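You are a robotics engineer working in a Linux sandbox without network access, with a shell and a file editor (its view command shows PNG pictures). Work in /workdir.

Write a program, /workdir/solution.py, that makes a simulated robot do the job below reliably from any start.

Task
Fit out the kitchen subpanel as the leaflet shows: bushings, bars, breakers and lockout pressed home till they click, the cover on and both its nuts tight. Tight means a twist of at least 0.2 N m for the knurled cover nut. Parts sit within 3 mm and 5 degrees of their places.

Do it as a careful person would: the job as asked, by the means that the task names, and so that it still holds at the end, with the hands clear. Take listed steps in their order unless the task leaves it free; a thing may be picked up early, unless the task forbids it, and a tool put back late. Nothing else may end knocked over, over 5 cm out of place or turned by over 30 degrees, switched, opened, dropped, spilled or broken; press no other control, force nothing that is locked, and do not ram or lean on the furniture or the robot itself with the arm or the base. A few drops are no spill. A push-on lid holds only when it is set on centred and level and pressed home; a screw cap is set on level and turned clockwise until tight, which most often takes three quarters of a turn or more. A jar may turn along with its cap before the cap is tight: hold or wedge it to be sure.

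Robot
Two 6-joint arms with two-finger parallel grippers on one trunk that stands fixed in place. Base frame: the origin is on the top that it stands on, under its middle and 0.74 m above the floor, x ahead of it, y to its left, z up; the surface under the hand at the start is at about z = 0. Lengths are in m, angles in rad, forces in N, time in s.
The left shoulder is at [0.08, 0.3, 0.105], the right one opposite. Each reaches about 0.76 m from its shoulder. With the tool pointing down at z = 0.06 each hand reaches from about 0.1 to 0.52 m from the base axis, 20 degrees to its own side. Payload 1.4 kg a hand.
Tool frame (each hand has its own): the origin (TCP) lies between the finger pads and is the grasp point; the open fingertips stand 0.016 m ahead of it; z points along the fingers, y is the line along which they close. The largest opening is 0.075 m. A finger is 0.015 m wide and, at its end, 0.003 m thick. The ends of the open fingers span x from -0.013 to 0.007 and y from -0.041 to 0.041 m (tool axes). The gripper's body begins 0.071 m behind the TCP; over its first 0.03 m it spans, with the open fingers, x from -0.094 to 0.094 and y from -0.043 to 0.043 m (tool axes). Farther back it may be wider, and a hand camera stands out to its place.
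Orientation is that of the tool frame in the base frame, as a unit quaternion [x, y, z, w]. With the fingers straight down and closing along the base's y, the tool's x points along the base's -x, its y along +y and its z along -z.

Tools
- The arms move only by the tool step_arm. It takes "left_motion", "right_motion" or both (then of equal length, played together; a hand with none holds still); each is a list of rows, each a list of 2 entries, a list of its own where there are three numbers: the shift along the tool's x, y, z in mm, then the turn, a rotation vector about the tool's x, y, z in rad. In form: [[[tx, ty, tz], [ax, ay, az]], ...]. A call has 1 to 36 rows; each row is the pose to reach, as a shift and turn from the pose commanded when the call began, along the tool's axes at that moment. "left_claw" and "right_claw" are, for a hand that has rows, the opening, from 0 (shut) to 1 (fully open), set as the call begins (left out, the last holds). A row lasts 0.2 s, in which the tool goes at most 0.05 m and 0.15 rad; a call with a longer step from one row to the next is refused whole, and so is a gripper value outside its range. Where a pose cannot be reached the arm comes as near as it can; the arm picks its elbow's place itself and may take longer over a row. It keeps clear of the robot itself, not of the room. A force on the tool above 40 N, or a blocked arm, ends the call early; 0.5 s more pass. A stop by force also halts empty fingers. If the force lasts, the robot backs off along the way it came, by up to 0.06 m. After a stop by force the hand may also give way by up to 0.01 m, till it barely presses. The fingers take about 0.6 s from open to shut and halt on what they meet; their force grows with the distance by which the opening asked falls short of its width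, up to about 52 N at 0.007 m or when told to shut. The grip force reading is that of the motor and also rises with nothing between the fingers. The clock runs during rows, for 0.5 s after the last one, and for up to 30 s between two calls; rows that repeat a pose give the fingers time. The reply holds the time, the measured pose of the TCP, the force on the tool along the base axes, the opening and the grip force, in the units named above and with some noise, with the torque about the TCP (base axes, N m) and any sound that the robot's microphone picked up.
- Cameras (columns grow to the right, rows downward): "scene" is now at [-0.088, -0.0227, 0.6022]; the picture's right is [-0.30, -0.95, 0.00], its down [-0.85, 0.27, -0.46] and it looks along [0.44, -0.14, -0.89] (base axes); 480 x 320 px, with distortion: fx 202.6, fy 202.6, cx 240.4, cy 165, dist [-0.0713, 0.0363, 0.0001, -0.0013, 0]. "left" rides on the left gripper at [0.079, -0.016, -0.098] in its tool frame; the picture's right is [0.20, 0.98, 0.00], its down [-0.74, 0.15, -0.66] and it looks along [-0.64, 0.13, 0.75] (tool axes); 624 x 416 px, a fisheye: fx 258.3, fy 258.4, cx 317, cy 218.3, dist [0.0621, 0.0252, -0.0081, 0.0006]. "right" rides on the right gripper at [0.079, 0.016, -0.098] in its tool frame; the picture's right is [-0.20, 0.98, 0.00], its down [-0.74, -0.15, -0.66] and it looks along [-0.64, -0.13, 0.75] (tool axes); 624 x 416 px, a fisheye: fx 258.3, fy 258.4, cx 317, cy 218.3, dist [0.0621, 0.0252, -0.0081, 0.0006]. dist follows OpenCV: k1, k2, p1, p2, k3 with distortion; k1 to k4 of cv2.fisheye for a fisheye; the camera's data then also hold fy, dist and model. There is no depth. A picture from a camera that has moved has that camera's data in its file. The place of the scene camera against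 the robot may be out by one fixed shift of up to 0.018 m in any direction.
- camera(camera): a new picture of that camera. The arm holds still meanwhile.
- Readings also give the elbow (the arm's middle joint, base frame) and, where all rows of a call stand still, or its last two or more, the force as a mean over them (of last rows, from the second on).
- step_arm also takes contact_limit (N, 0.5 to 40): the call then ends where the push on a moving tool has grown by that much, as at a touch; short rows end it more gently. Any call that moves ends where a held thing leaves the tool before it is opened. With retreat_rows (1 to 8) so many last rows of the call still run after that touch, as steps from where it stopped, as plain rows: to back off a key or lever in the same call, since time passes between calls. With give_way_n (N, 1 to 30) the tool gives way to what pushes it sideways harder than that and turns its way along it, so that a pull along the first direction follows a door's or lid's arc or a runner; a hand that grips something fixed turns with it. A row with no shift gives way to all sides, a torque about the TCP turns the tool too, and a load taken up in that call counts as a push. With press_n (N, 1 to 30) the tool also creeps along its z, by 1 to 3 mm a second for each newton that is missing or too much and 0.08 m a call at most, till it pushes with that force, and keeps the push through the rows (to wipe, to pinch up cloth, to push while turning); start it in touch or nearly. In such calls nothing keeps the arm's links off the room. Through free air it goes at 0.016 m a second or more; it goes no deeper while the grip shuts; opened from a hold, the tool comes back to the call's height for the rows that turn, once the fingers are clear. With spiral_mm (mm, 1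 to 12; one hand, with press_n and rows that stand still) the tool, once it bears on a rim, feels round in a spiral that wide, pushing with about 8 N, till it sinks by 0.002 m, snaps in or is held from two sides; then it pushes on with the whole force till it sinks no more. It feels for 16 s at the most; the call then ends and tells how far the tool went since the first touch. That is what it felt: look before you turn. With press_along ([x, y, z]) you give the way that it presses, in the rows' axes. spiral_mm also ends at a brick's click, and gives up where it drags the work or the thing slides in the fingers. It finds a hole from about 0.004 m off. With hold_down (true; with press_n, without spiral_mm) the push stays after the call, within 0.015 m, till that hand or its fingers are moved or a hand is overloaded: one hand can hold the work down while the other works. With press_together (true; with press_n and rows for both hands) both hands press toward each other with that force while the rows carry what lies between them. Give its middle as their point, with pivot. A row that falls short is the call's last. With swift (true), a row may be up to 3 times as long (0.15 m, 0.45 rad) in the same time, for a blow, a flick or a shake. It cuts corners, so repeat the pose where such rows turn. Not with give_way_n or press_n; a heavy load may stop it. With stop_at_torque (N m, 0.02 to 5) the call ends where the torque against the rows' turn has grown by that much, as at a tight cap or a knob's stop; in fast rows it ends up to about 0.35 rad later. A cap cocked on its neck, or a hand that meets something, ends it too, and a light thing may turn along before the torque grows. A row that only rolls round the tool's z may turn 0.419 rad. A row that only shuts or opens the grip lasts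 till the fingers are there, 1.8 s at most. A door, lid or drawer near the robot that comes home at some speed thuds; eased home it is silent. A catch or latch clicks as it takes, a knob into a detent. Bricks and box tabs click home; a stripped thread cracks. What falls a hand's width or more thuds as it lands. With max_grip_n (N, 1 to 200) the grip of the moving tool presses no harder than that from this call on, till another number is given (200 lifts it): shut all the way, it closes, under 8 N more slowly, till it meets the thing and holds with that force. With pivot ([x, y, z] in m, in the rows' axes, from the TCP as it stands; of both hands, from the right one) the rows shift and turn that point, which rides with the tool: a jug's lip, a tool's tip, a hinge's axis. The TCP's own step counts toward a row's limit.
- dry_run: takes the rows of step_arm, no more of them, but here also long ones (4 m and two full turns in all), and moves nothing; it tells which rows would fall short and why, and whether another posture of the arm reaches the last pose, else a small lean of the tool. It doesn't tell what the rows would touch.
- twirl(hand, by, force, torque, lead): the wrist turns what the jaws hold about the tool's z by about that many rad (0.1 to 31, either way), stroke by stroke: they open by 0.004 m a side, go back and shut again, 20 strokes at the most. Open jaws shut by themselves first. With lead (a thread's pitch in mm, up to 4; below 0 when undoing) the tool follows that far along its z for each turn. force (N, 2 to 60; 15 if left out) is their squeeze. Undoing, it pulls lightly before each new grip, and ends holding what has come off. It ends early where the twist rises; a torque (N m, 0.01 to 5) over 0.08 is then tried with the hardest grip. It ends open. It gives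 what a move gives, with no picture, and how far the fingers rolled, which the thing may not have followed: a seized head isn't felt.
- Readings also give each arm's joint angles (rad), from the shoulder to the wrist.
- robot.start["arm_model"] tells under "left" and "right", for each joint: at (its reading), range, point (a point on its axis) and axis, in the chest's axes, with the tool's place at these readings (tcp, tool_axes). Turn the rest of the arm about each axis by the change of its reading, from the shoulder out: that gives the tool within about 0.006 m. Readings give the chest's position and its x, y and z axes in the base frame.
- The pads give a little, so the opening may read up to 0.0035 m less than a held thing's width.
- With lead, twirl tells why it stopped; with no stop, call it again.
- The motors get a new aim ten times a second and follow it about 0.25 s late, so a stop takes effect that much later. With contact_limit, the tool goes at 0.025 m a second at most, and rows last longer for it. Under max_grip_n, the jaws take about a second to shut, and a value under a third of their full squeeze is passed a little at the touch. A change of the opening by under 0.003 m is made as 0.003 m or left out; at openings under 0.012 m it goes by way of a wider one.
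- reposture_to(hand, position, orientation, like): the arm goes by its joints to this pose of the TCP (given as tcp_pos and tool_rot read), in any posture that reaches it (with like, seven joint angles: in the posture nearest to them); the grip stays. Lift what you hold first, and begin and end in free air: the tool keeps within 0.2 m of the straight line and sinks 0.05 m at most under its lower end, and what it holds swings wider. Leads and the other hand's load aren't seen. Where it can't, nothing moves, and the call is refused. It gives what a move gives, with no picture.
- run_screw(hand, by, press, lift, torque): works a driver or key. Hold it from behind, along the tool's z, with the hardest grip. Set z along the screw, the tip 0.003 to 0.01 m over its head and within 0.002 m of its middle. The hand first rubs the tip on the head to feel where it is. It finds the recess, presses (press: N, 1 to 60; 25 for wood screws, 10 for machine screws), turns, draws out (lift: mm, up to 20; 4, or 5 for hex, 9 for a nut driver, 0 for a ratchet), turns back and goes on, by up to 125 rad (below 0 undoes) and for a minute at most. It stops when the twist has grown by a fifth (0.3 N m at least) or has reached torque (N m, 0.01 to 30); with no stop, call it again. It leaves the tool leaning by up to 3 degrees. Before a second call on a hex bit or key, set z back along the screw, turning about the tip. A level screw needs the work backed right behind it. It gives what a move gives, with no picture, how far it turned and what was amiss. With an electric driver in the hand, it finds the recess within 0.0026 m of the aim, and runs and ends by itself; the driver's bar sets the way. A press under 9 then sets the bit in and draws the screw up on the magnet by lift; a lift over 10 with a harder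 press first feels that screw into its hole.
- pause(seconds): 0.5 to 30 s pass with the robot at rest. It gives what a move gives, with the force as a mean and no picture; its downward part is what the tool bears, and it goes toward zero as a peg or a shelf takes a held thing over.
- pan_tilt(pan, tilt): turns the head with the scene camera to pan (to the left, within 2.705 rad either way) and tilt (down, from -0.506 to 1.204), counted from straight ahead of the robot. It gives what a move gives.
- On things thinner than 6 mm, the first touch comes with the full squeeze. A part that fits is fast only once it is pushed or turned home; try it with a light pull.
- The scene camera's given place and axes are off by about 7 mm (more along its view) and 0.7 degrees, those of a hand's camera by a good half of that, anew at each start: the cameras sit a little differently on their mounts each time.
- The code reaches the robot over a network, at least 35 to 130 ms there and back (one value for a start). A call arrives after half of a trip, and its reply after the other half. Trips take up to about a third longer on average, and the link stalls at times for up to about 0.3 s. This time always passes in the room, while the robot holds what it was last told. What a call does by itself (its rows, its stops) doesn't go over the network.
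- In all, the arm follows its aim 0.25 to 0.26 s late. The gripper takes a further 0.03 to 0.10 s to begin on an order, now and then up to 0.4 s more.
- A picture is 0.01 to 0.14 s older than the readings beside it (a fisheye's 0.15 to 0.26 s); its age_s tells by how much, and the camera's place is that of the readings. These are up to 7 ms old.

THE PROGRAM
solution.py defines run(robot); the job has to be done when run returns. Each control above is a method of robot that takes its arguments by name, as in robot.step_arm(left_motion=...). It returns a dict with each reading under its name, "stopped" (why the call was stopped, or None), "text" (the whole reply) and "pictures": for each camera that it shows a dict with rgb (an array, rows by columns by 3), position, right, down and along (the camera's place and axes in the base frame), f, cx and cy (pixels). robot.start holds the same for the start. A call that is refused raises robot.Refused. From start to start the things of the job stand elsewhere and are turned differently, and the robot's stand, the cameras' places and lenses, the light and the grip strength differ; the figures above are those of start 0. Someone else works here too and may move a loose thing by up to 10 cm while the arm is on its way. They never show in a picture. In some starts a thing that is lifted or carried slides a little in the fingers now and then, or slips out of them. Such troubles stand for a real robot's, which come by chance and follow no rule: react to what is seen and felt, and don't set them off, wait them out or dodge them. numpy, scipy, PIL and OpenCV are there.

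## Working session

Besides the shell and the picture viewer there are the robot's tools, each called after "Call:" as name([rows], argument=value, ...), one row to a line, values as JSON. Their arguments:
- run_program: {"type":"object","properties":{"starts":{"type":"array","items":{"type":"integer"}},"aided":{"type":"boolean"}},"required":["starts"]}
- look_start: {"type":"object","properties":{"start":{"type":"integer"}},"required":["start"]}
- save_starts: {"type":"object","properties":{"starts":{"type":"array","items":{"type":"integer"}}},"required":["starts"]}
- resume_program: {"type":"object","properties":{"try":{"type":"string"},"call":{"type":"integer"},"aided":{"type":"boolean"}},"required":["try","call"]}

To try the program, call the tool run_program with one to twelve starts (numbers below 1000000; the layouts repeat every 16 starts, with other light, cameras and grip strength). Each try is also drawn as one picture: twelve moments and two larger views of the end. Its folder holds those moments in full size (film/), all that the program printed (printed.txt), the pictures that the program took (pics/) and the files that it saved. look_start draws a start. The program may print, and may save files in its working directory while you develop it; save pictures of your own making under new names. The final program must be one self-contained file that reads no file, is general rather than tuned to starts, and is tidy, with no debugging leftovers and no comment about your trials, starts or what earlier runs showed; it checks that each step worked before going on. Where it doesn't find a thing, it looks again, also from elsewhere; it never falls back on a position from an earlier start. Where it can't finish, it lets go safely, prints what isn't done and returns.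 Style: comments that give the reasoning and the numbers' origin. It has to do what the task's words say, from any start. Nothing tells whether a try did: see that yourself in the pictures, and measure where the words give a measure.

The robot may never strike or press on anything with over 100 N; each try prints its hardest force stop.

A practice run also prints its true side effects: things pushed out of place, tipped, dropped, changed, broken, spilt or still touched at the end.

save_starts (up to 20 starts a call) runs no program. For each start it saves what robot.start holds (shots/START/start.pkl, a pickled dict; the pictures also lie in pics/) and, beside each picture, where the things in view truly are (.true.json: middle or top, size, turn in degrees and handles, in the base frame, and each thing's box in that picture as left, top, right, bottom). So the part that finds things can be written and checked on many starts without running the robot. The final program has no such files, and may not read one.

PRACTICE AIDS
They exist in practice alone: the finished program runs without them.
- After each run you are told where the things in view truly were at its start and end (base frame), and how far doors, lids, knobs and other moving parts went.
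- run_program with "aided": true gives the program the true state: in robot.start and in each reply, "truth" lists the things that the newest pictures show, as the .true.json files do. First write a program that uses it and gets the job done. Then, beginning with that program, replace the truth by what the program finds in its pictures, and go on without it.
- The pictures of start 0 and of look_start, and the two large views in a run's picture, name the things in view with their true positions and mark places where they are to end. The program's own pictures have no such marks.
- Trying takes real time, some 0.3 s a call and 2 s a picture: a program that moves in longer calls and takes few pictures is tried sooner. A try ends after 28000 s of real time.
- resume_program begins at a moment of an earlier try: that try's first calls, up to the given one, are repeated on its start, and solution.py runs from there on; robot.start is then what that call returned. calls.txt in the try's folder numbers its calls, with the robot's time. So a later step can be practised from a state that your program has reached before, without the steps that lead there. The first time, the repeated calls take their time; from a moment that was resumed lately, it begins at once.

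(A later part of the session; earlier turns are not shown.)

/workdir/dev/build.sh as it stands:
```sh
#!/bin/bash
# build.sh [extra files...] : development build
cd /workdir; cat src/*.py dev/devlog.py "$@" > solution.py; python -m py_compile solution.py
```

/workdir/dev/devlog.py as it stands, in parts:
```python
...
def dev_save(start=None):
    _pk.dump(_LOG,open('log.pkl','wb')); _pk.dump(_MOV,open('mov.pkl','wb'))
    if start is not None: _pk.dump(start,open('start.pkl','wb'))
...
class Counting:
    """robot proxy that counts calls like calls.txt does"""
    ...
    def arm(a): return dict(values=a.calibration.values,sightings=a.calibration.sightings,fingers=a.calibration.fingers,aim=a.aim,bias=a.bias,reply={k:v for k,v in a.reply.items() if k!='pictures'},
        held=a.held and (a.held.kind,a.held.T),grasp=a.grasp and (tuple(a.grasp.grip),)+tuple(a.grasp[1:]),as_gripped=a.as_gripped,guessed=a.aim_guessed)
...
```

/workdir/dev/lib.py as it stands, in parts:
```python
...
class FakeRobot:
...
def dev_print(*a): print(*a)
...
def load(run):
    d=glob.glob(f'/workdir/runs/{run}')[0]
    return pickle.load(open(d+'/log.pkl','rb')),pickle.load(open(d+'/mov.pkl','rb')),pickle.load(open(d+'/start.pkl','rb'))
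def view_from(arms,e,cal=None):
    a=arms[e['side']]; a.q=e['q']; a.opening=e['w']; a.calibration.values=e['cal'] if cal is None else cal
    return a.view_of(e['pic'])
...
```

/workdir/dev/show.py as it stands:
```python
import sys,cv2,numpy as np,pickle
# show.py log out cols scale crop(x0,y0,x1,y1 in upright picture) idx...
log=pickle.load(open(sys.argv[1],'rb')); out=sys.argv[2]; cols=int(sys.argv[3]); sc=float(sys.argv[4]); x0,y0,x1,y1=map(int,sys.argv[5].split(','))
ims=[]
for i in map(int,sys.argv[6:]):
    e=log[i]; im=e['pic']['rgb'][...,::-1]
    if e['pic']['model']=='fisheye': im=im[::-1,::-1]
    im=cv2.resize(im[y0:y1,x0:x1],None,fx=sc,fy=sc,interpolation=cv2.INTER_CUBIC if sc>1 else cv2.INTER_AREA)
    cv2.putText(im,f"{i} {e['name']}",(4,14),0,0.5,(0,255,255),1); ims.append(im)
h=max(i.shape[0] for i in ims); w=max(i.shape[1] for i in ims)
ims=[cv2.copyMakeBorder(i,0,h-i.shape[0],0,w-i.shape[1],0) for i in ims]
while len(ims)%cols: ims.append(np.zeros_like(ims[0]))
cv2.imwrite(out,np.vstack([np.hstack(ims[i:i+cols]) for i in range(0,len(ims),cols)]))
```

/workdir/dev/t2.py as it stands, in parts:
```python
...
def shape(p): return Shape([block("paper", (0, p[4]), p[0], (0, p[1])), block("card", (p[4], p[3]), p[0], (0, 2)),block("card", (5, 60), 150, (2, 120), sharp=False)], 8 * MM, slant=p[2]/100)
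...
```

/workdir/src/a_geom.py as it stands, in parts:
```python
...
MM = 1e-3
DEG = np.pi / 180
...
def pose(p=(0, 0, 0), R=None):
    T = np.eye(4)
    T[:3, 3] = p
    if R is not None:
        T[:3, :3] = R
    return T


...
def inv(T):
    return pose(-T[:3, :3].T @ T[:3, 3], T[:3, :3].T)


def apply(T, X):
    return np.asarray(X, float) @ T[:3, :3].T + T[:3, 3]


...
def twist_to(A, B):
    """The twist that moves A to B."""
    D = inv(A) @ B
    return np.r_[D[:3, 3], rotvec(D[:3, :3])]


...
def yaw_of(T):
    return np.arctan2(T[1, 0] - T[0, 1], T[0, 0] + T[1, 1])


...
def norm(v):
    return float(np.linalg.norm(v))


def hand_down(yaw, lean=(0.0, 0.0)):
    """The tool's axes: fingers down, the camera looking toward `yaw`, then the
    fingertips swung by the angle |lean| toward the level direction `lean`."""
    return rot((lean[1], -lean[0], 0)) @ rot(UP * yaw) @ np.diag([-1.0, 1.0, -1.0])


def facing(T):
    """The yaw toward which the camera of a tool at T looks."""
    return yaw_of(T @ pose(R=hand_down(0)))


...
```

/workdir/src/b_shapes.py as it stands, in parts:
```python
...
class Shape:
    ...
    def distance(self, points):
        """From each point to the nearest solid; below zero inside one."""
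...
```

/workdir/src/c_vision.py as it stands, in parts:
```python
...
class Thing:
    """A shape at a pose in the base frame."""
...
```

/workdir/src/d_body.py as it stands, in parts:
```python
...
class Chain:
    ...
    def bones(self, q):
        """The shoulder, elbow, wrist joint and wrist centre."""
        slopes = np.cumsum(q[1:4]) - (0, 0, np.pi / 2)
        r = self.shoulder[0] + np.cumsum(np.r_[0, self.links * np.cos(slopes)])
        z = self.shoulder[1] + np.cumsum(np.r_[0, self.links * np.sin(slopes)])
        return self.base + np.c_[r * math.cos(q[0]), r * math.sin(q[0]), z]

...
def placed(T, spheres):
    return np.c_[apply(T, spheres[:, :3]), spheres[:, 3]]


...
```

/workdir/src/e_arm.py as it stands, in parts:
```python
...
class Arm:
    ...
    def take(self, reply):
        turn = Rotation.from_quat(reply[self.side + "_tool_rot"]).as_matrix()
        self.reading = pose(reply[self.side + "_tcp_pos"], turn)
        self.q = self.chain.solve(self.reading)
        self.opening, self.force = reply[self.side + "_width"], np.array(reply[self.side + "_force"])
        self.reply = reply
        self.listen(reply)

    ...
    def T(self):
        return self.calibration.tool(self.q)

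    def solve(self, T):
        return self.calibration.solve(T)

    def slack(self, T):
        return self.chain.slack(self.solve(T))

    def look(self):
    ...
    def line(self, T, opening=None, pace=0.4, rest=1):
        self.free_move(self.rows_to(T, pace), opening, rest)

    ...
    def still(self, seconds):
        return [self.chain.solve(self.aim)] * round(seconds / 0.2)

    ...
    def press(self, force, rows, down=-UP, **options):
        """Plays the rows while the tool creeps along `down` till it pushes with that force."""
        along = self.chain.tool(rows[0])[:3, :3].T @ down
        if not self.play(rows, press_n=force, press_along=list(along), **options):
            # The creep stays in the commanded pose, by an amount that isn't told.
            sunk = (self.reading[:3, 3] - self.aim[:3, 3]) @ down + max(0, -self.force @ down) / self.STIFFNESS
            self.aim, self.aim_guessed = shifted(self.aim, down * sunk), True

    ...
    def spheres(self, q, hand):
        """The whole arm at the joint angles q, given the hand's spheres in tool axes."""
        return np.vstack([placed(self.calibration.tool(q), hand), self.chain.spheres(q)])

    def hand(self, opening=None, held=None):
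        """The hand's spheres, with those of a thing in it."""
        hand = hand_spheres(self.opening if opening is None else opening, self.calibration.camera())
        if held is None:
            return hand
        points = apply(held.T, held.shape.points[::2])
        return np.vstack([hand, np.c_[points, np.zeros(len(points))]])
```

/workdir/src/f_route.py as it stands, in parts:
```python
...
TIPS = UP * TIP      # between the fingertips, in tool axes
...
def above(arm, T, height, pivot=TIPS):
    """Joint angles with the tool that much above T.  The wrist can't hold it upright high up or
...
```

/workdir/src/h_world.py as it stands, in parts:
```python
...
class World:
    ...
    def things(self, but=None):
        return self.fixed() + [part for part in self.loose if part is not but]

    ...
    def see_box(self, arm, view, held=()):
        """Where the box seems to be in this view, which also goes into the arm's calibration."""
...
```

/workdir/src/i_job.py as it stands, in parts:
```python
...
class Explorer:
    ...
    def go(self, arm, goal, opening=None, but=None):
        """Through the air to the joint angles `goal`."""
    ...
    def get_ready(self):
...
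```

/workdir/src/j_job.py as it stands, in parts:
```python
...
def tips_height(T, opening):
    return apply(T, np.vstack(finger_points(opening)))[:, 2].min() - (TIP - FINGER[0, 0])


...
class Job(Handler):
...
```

```bash
cd /workdir && cat > dev/mv.py <<'EOF'
from lib import *
log,mov,st=load(sys.argv[1])
for i in range(int(sys.argv[2]),int(sys.argv[3])):
    m=mov[i]; s=m['side']; r=m['rep']
    print(i+1,m['tag'],s,f"{r['time']:.0f}",(m['T'][:3,3]*1000).round(1),'q',m['q'].round(2),'lag',((m['aim'][:3,3]-r[s+'_tcp_pos'])*1000).round(1),'F',r[s+'_force'],'w',round(r[s+'_width']*1000,1),{k.replace(s+'_',''):(round(v,2) if isinstance(v,float) else v) for k,v in m['args'].items() if k!='press_along'},(r['stopped'] or '')[30:70])
EOF
cd dev && python mv.py 013_start5 99 108; python - <<'EOF'
from lib import *
log,mov,st=load('013_start5'); e=log[32]
print([(k,(T[:3,3]*1000).round(0),round(yaw_of(T)/DEG)) for k,T in e['things'] if norm(T[:3,3]-e['T'][:3,3])<0.2])
EOF
cd ..; python dev/show.py runs/013_start5/log.pkl tmp/a.png 3 0.9 0,0,624,416 31 32 33 34 93 94
```

```text
100 pick right 223 [ 227.1 -402.2   51.2] q [-0.55  1.51 -1.86  0.17  0.02  0.04] lag [-0.8  1.2 -0.9] F [-0.9, 0.1, 1.2] w 44.5 {'motion': 6} 
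101 pick right 224 [ 227.4 -402.5   42.8] q [-0.56  1.5  -1.89  0.21  0.02  0.04] lag [-0.7  1.6 -1.3] F [-0.2, 0.0, 1.3] w 44.5 {'motion': 2, 'claw': 0.6} 
102 pick right 225 [ 226.5 -401.3   41. ] q [-0.55  1.5  -1.89  0.22  0.03  0.04] lag [-0.5  1.7 -0.5] F [2.0, -1.4, 0.5] w 44.5 {'motion': 1} 
103 pick right 226 [ 227.  -399.9   32.1] q [-0.55  1.48 -1.92  0.25  0.04  0.04] lag [-1.   0.3 -4.4] F [0.5, -1.7, 13.6] w 44.5 {'motion': 3} 
104 pick right 227 [ 226.9 -399.5   32.1] q [-0.55  1.48 -1.92  0.25  0.04  0.04] lag [-0.9 -0.1 -4.4] F [0.4, -2.0, 13.5] w 44.5 {'motion': 1} 
105 pick right 228 [ 226.8 -398.9   31.6] q [-0.56  1.48 -1.91  0.25  0.05  0.05] lag [-1.2 -1.9 -6.8] F [-3.5, -0.4, 19.5] w 44.5 {'motion': 1} 
106 pick right 229 [ 224.4 -396.7   27.1] q [-0.55  1.47 -1.93  0.26  0.05  0.06] lag [-0.2 -5.1 -4.2] F [-2.7, -1.7, 32.9] w 44.5 {'motion': 3} 
107 pick right 231 [ 225.1 -395.2   32.2] q [-0.55  1.48 -1.92  0.24  0.05  0.04] lag [ 1.6 -8.  -8.2] F [-3.3, -0.5, 15.2] w 44.5 {'motion': 2}  the force on the tool passed its limit 
108 recover right 233 [ 225.3 -395.2   31.9] q [-0.55  1.47 -1.92  0.24  0.05  0.04] lag [-0.2  0.   0.3] F [-2.3, -2.0, 15.4] w 48.4 {'motion': 5, 'claw': 0.65} 
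[('yellow', array([ 325., -536.,   -3.]), -7), ('blue', array([ 325., -416.,   -3.]), 0), ('lockout', array([ 158., -548.,   -1.]), -80), ('bushing', array([ 226., -401.,   -2.]), 0), ('blue', array([ 344., -485.,   -2.]), -4)]
```

View /workdir/tmp/a.png

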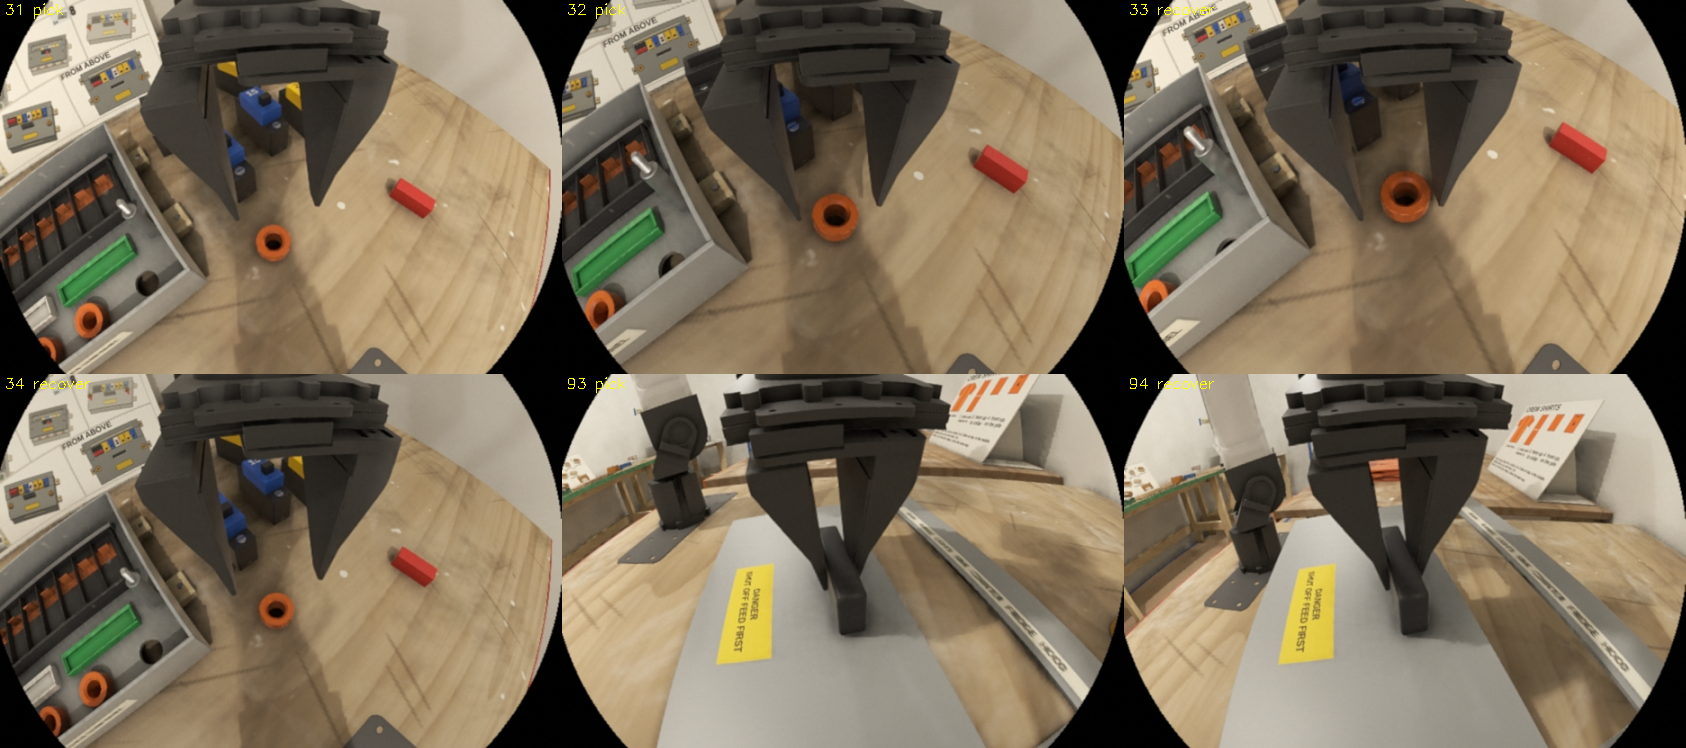

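```bash
cd /workdir/dev && python - <<'EOF'
from lib import *
log,mov,st=load('013_start5')
for m in mov[100:108]:
    r=m['rep']; F=np.array(r['right_force']); M=np.array(r['right_torque']); print(F,M,'lever',(np.cross(F,M)/(F@F)*1000).round(0),'facing',round(facing(m['T'])/DEG))
arms={k:Arm(FakeRobot(st),k) for k in ('left','right')}; e=log[33]; v=view_from(arms,e); a=arms['right']
sp=a.spheres(a.q,a.hand(0.0445))
for k,T in e['things']:
    t=Thing(k,T); d=t.distance(sp[:,:3])-sp[:,3]
    if d.min()<0.03: print(k,(T[:3,3]*1000).round(),round(d.min()*1000,1),'tool',(apply(inv(a.T),sp[d.argmin(),:3])*1000).round(),'rel',((sp[d.argmin(),:3]-a.T[:3,3])*1000).round())
EOF
```

```text
[-0.2  0.   1.3] [-0.01  0.04 -0.02] lever [-30. -10.  -5.] facing -30
[ 2.  -1.4  0.5] [-0.01  0.01  0.01] lever [-3. -4.  1.] facing -30
[ 0.5 -1.7 13.6] [-0.21 -1.17 -0.07] lever [ 85. -15.  -5.] facing -30
[ 0.4 -2.  13.5] [-0.29 -1.26 -0.12] lever [ 93. -21.  -6.] facing -30
[-3.5 -0.4 19.5] [-0.39 -1.88 -0.2 ] lever [ 94. -21.  16.] facing -30
[-2.7 -1.7 32.9] [-0.52 -3.07 -0.22] lever [ 93. -16.   7.] facing -29
[-3.3 -0.5 15.2] [-0.32 -1.61 -0.21] lever [101. -23.  21.] facing -30
[-2.3 -2.  15.4] [-0.23 -1.45 -0.11] lever [ 91. -15.  12.] facing -30
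box [ 336. -200.    0.] 25.0 tool [  7.  39. -33.] rel [18. 34. 35.]
blue [ 325. -416.   -3.] 12.3 tool [-64.  31. -50.] rel [ 77. -10.  39.]
bushing [ 226. -401.   -1.] 2.9 tool [ -5. -22.  15.] rel [ -9. -20. -16.]
```

```bash
cd /workdir && ls runs/013_start5/film | head -20; python - <<'EOF'
import cv2,glob,numpy as np
fs=sorted(glob.glob('/workdir/runs/013_start5/film/*')); ims=[cv2.imread(f) for f in fs]; print([i.shape for i in ims][:3])
ims=[cv2.resize(i,(600,int(600*i.shape[0]/i.shape[1]))) for i in ims[:12]]
cv2.imwrite('/workdir/tmp/a.png',np.vstack([np.hstack(ims[i:i+3]) for i in (0,3,6)]))
EOF
```

```text
00_0s.png
01_46s.png
02_102s.png
03_148s.png
04_212s.png
05_329s.png
06_466s.png
07_714s.png
08_841s.png
09_989s.png
10_1219s.png
11_1372s.png
[(400, 640, 3), (400, 640, 3), (400, 640, 3)]
```

View /workdir/tmp/a.png

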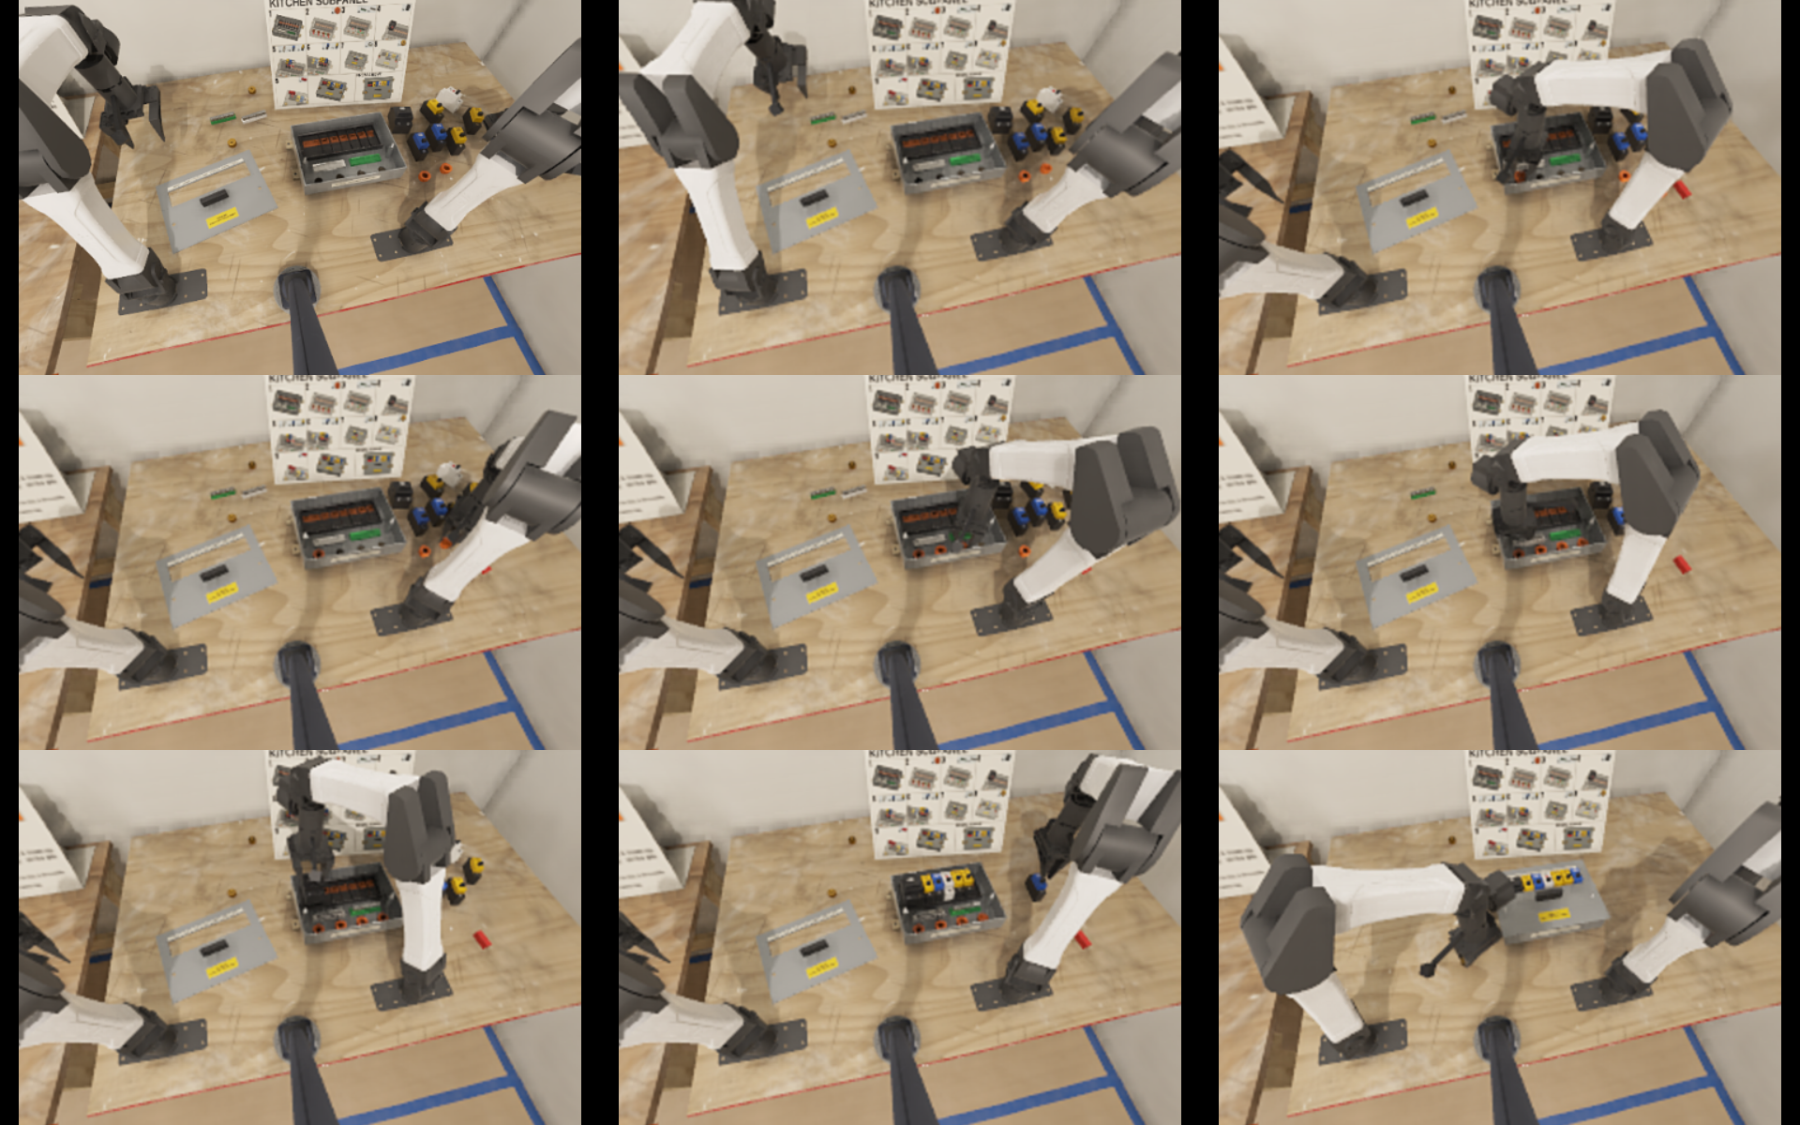

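```bash
cd /workdir && cat > dev/e8.py <<'EOF'
import traceback
def run(robot):
    job=Job(Counting(robot)); _JOB[0]=job; job.dev_things=lambda: job.world.things()
    try:
        job.get_ready(); arm=job.right; w=job.world
        for opening,lean,ds in ((0.045,0.0,(-2,12,22,34,46)),(0.045,-0.35,(30,45,60,75,90,100,110))):
            for d in ds:
                T=w.box.T@pose((-0.1-d*MM,0.08,0.095),hand_down(0,(lean,0))); T=T@pose(-TIPS)
                try:
                    job.go(arm,above(arm,T,0),opening); v=arm.look(); box=w.see_box(arm,v)
                    if box is None: box=w.box.T
                    for k in range(3):
                        z=arm.T[2,3]; arm.press(2,arm.still(3.0))
                        if z-arm.T[2,3]<0.03: break
                    rim=apply(inv(arm.T)@box,[(-0.1,0.08,0.062),(-0.097,0.08,0.062)])*1000
                    dev_print('probe',lean,d,'rim in tool',rim[0].round(1),'tips',round(tips_height(arm.T,opening)*1000,1),arm.force,arm.reply['right_torque'])
                    arm.line(T)
                except Trouble as t: dev_print('TROUBLE',t)
        job.go(arm,arm.chain.solve(pose((0.27,-0.3,0.14),hand_down(0))),0.045)
        rng=np.random.default_rng(0); out=[]; hand=arm.hand(0.045)
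        while len(out)<500:
            sw=rng.uniform(-1.2,1.7); r=rng.uniform(0.05,0.3 if sw>1 else 0.22); o=np.array([np.cos(sw),np.sin(sw)])
            T=pose(np.r_[arm.chain.base[:2]+r*o,rng.uniform(0.02,0.17)],hand_down(sw+rng.uniform(-2,2),rng.uniform(-0.5,0.6)*o+rng.uniform(-0.4,0.4)*o[::-1]*(-1,1)))
            q=arm.chain.solve(T)
            if arm.chain.slack(q)<0.05: continue
            sp=placed(T,hand); b=arm.chain.bones(q); ax=np.vstack([np.linspace(b[0],b[1],20),np.linspace(arm.chain.base,arm.chain.base+(0,0,0.1),6),np.linspace((-0.03,0,0),(-0.03,0,0.5),20)])
            g=(np.linalg.norm(sp[:,None,:3]-ax,axis=2)-sp[:,3:]).min()
            if not 0.02<g<0.095: continue
            t=twist_to(arm.aim,T)
            try: text=robot.dry_run(right_motion=[[list(t[:3]/MM),list(t[3:])]])['text']
            except robot.Refused as e: text='REFUSED '+str(e)
            out.append((q,T,text))
        _pk.dump(out,open('dry.pkl','wb'))
    except Exception: dev_print(traceback.format_exc())
    finally: dev_save(job.robot.start)
EOF
dev/build.sh dev/e8.py
```

```text
(no output)
```

Call:
run_program(starts=[21])

```text
start 21: the program ran to its end; ended at 197 s after 582 calls; force stops 0; side effects: none; picture: runs/014_start21/film.png
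truly, at the start (base frame, m): subpanel cover middle [0.28, 0.171, 0.015], turned -75.0 degrees; cable bushing middle [0.219, -0.399, 0.011], turned -111.0 degrees; cable bushing middle [0.23, -0.47, 0.011], turned -58.0 degrees; cable bushing middle [0.153, -0.475, 0.011], turned -101.0 degrees; cable bushing middle [0.251, -0.619, 0.011], turned -96.0 degrees; white neutral bar middle [0.537, 0.033, 0.011], turned -79.0 degrees; green ground bar middle [0.553, 0.131, 0.011], turned -83.0 degrees; wide main breaker middle [0.421, -0.405, 0.034], turned -101.0 degrees; yellow topped breaker middle [0.311, -0.535, 0.034], turned -98.0 degrees; blue topped breaker middle [0.314, -0.417, 0.034], turned -92.0 degrees; white topped breaker middle [0.473, -0.602, 0.034], turned -65.0 degrees; yellow topped breaker middle [0.431, -0.519, 0.034], turned -80.0 degrees; yellow topped breaker middle [0.374, -0.63, 0.034], turned -108.0 degrees; blue topped breaker middle [0.335, -0.485, 0.034], turned -95.0 degrees; knurled cover nut middle [0.448, 0.11, 0.007], turned -95.0 degrees; knurled cover nut middle [0.664, 0.026, 0.007], turned -89.0 degrees
truly, at the end (base frame, m): subpanel cover middle [0.28, 0.171, 0.015], turned -75.0 degrees; cable bushing middle [0.219, -0.399, 0.011], turned -111.0 degrees; cable bushing middle [0.23, -0.47, 0.011], turned -58.0 degrees; cable bushing middle [0.153, -0.475, 0.011], turned -101.0 degrees; cable bushing middle [0.251, -0.619, 0.011], turned -96.0 degrees; white neutral bar middle [0.537, 0.033, 0.011], turned -79.0 degrees; green ground bar middle [0.553, 0.131, 0.011], turned -83.0 degrees; wide main breaker middle [0.421, -0.405, 0.034], turned -101.0 degrees; yellow topped breaker middle [0.311, -0.535, 0.034], turned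 -98.0 degrees; blue topped breaker middle [0.314, -0.417, 0.034], turned -92.0 degrees; white topped breaker middle [0.473, -0.602, 0.034], turned -65.0 degrees; yellow topped breaker middle [0.431, -0.519, 0.034], turned -80.0 degrees; yellow topped breaker middle [0.374, -0.63, 0.034], turned -108.0 degrees; blue topped breaker middle [0.335, -0.485, 0.034], turned -95.0 degrees; knurled cover nut middle [0.448, 0.11, 0.007], turned -95.0 degrees; knurled cover nut middle [0.664, 0.026, 0.007], turned -89.0 degrees
```

```bash
cd /workdir; grep -E "probe|TROUBLE|Error" runs/014_start21/dev.txt | cut -c1-250 | head -40; cat dev/e8.py; wc -l src/*.py
```

```text
[75s p16 m20] probe 0.0 -2 rim in tool [ 3.4  1.9 38.4] tips 85.1 [-0.2 -0.4  1.4] [-0.04, 0.0, 0.02]
[82s p17 m23] probe 0.0 12 rim in tool [-12.6   1.6  37.8] tips 84.6 [-0.1 -1.3  0.1] [-0.06, 0.04, 0.03]
[88s p18 m26] probe 0.0 22 rim in tool [-23.    2.8  37.9] tips 84.7 [ 1.6 -0.3  0.6] [0.02, 0.02, 0.07]
[94s p19 m29] probe 0.0 34 rim in tool [-34.5   1.3  39.5] tips 86.3 [ 0.6 -0.7  1.7] [-0.02, 0.03, 0.03]
[101s p20 m32] probe 0.0 46 rim in tool [-47.4   2.3  38.1] tips 84.7 [-1.8 -2.2 -1.8] [-0.02, 0.02, 0.02]
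[108s p21 m35] probe -0.35 30 rim in tool [-30.9  -0.6  16.2] tips 72.3 [-0.5  0.   1.6] [-0.06, 0.05, -0.02]
[114s p22 m38] probe -0.35 45 rim in tool [-44.8   1.6  12.4] tips 73.7 [-0.2 -1.1  1.9] [-0.05, -0.02, 0.01]
[121s p23 m41] probe -0.35 60 rim in tool [-57.7   1.4   7.2] tips 73.7 [-0.1  0.1  1.3] [-0.03, 0.02, -0.02]
[128s p24 m44] probe -0.35 75 rim in tool [-72.4   0.2   2.3] tips 74.4 [1.6 1.2 1.5] [-0.07, 0.0, 0.04]
[134s p25 m47] probe -0.35 90 rim in tool [-87.5  -0.6  -1.9] tips 73.9 [-0.1 -0.1  1.3] [-0.07, 0.03, 0.03]
[140s p26 m50] probe -0.35 100 rim in tool [-99.1   0.8  -4.5] tips 74.5 [-0.6 -0.5  1. ] [-0.02, -0.03, 0.01]
[146s p27 m53] probe -0.35 110 rim in tool [-108.1    0.2   -7.6] tips 74.7 [ 0.6 -0.2  1.5] [-0.04, -0.02, 0.04]
import traceback
def run(robot):
    job=Job(Counting(robot)); _JOB[0]=job; job.dev_things=lambda: job.world.things()
    try:
        job.get_ready(); arm=job.right; w=job.world
        for opening,lean,ds in ((0.045,0.0,(-2,12,22,34,46)),(0.045,-0.35,(30,45,60,75,90,100,110))):
            for d in ds:
                T=w.box.T@pose((-0.1-d*MM,0.08,0.095),hand_down(0,(lean,0))); T=T@pose(-TIPS)
                try:
                    job.go(arm,above(arm,T,0),opening); v=arm.look(); box=w.see_box(arm,v)
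                    if box is None: box=w.box.T
                    for k in range(3):
                        z=arm.T[2,3]; arm.press(2,arm.still(3.0))
                        if z-arm.T[2,3]<0.03: break
                    rim=apply(inv(arm.T)@box,[(-0.1,0.08,0.062),(-0.097,0.08,0.062)])*1000
                    dev_print('probe',lean,d,'rim in tool',rim[0].round(1),'tips',round(tips_height(arm.T,opening)*1000,1),arm.force,arm.reply['right_torque'])
                    arm.line(T)
                except Trouble as t: dev_print('TROUBLE',t)
        job.go(arm,arm.chain.solve(pose((0.27,-0.3,0.14),hand_down(0))),0.045)
        rng=np.random.default_rng(0); out=[]; hand=arm.hand(0.045)
        while len(out)<500:
            sw=rng.uniform(-1.2,1.7); r=rng.uniform(0.05,0.3 if sw>1 else 0.22); o=np.array([np.cos(sw),np.sin(sw)])
            T=pose(np.r_[arm.chain.base[:2]+r*o,rng.uniform(0.02,0.17)],hand_down(sw+rng.uniform(-2,2),rng.uniform(-0.5,0.6)*o+rng.uniform(-0.4,0.4)*o[::-1]*(-1,1)))
            q=arm.chain.solve(T)
            if arm.chain.slack(q)<0.05: continue
            sp=placed(T,hand); b=arm.chain.bones(q); ax=np.vstack([np.linspace(b[0],b[1],20),np.linspace(arm.chain.base,arm.chain.base+(0,0,0.1),6),np.linspace((-0.03,0,0),(-0.03,0,0.5),20)])
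            g=(np.linalg.norm(sp[:,None,:3]-ax,axis=2)-sp[:,3:]).min()
            if not 0.02<g<0.095: continue
            t=twist_to(arm.aim,T)
            try: text=robot.dry_run(right_motion=[[list(t[:3]/MM),list(t[3:])]])['text']
            except robot.Refused as e: text='REFUSED '+str(e)
            out.append((q,T,text))
        _pk.dump(out,open('dry.pkl','wb'))
    except Exception: dev_print(traceback.format_exc())
    finally: dev_save(job.robot.start)
   155 src/a_geom.py
   186 src/b_shapes.py
   191 src/c_vision.py
   198 src/c_vision2.py
   188 src/d_body.py
   194 src/e_arm.py
   113 src/f_route.py
   113 src/g_grasp.py
   100 src/h_world.py
   137 src/i_job.py
   480 src/j_job.py
  2055 total
```

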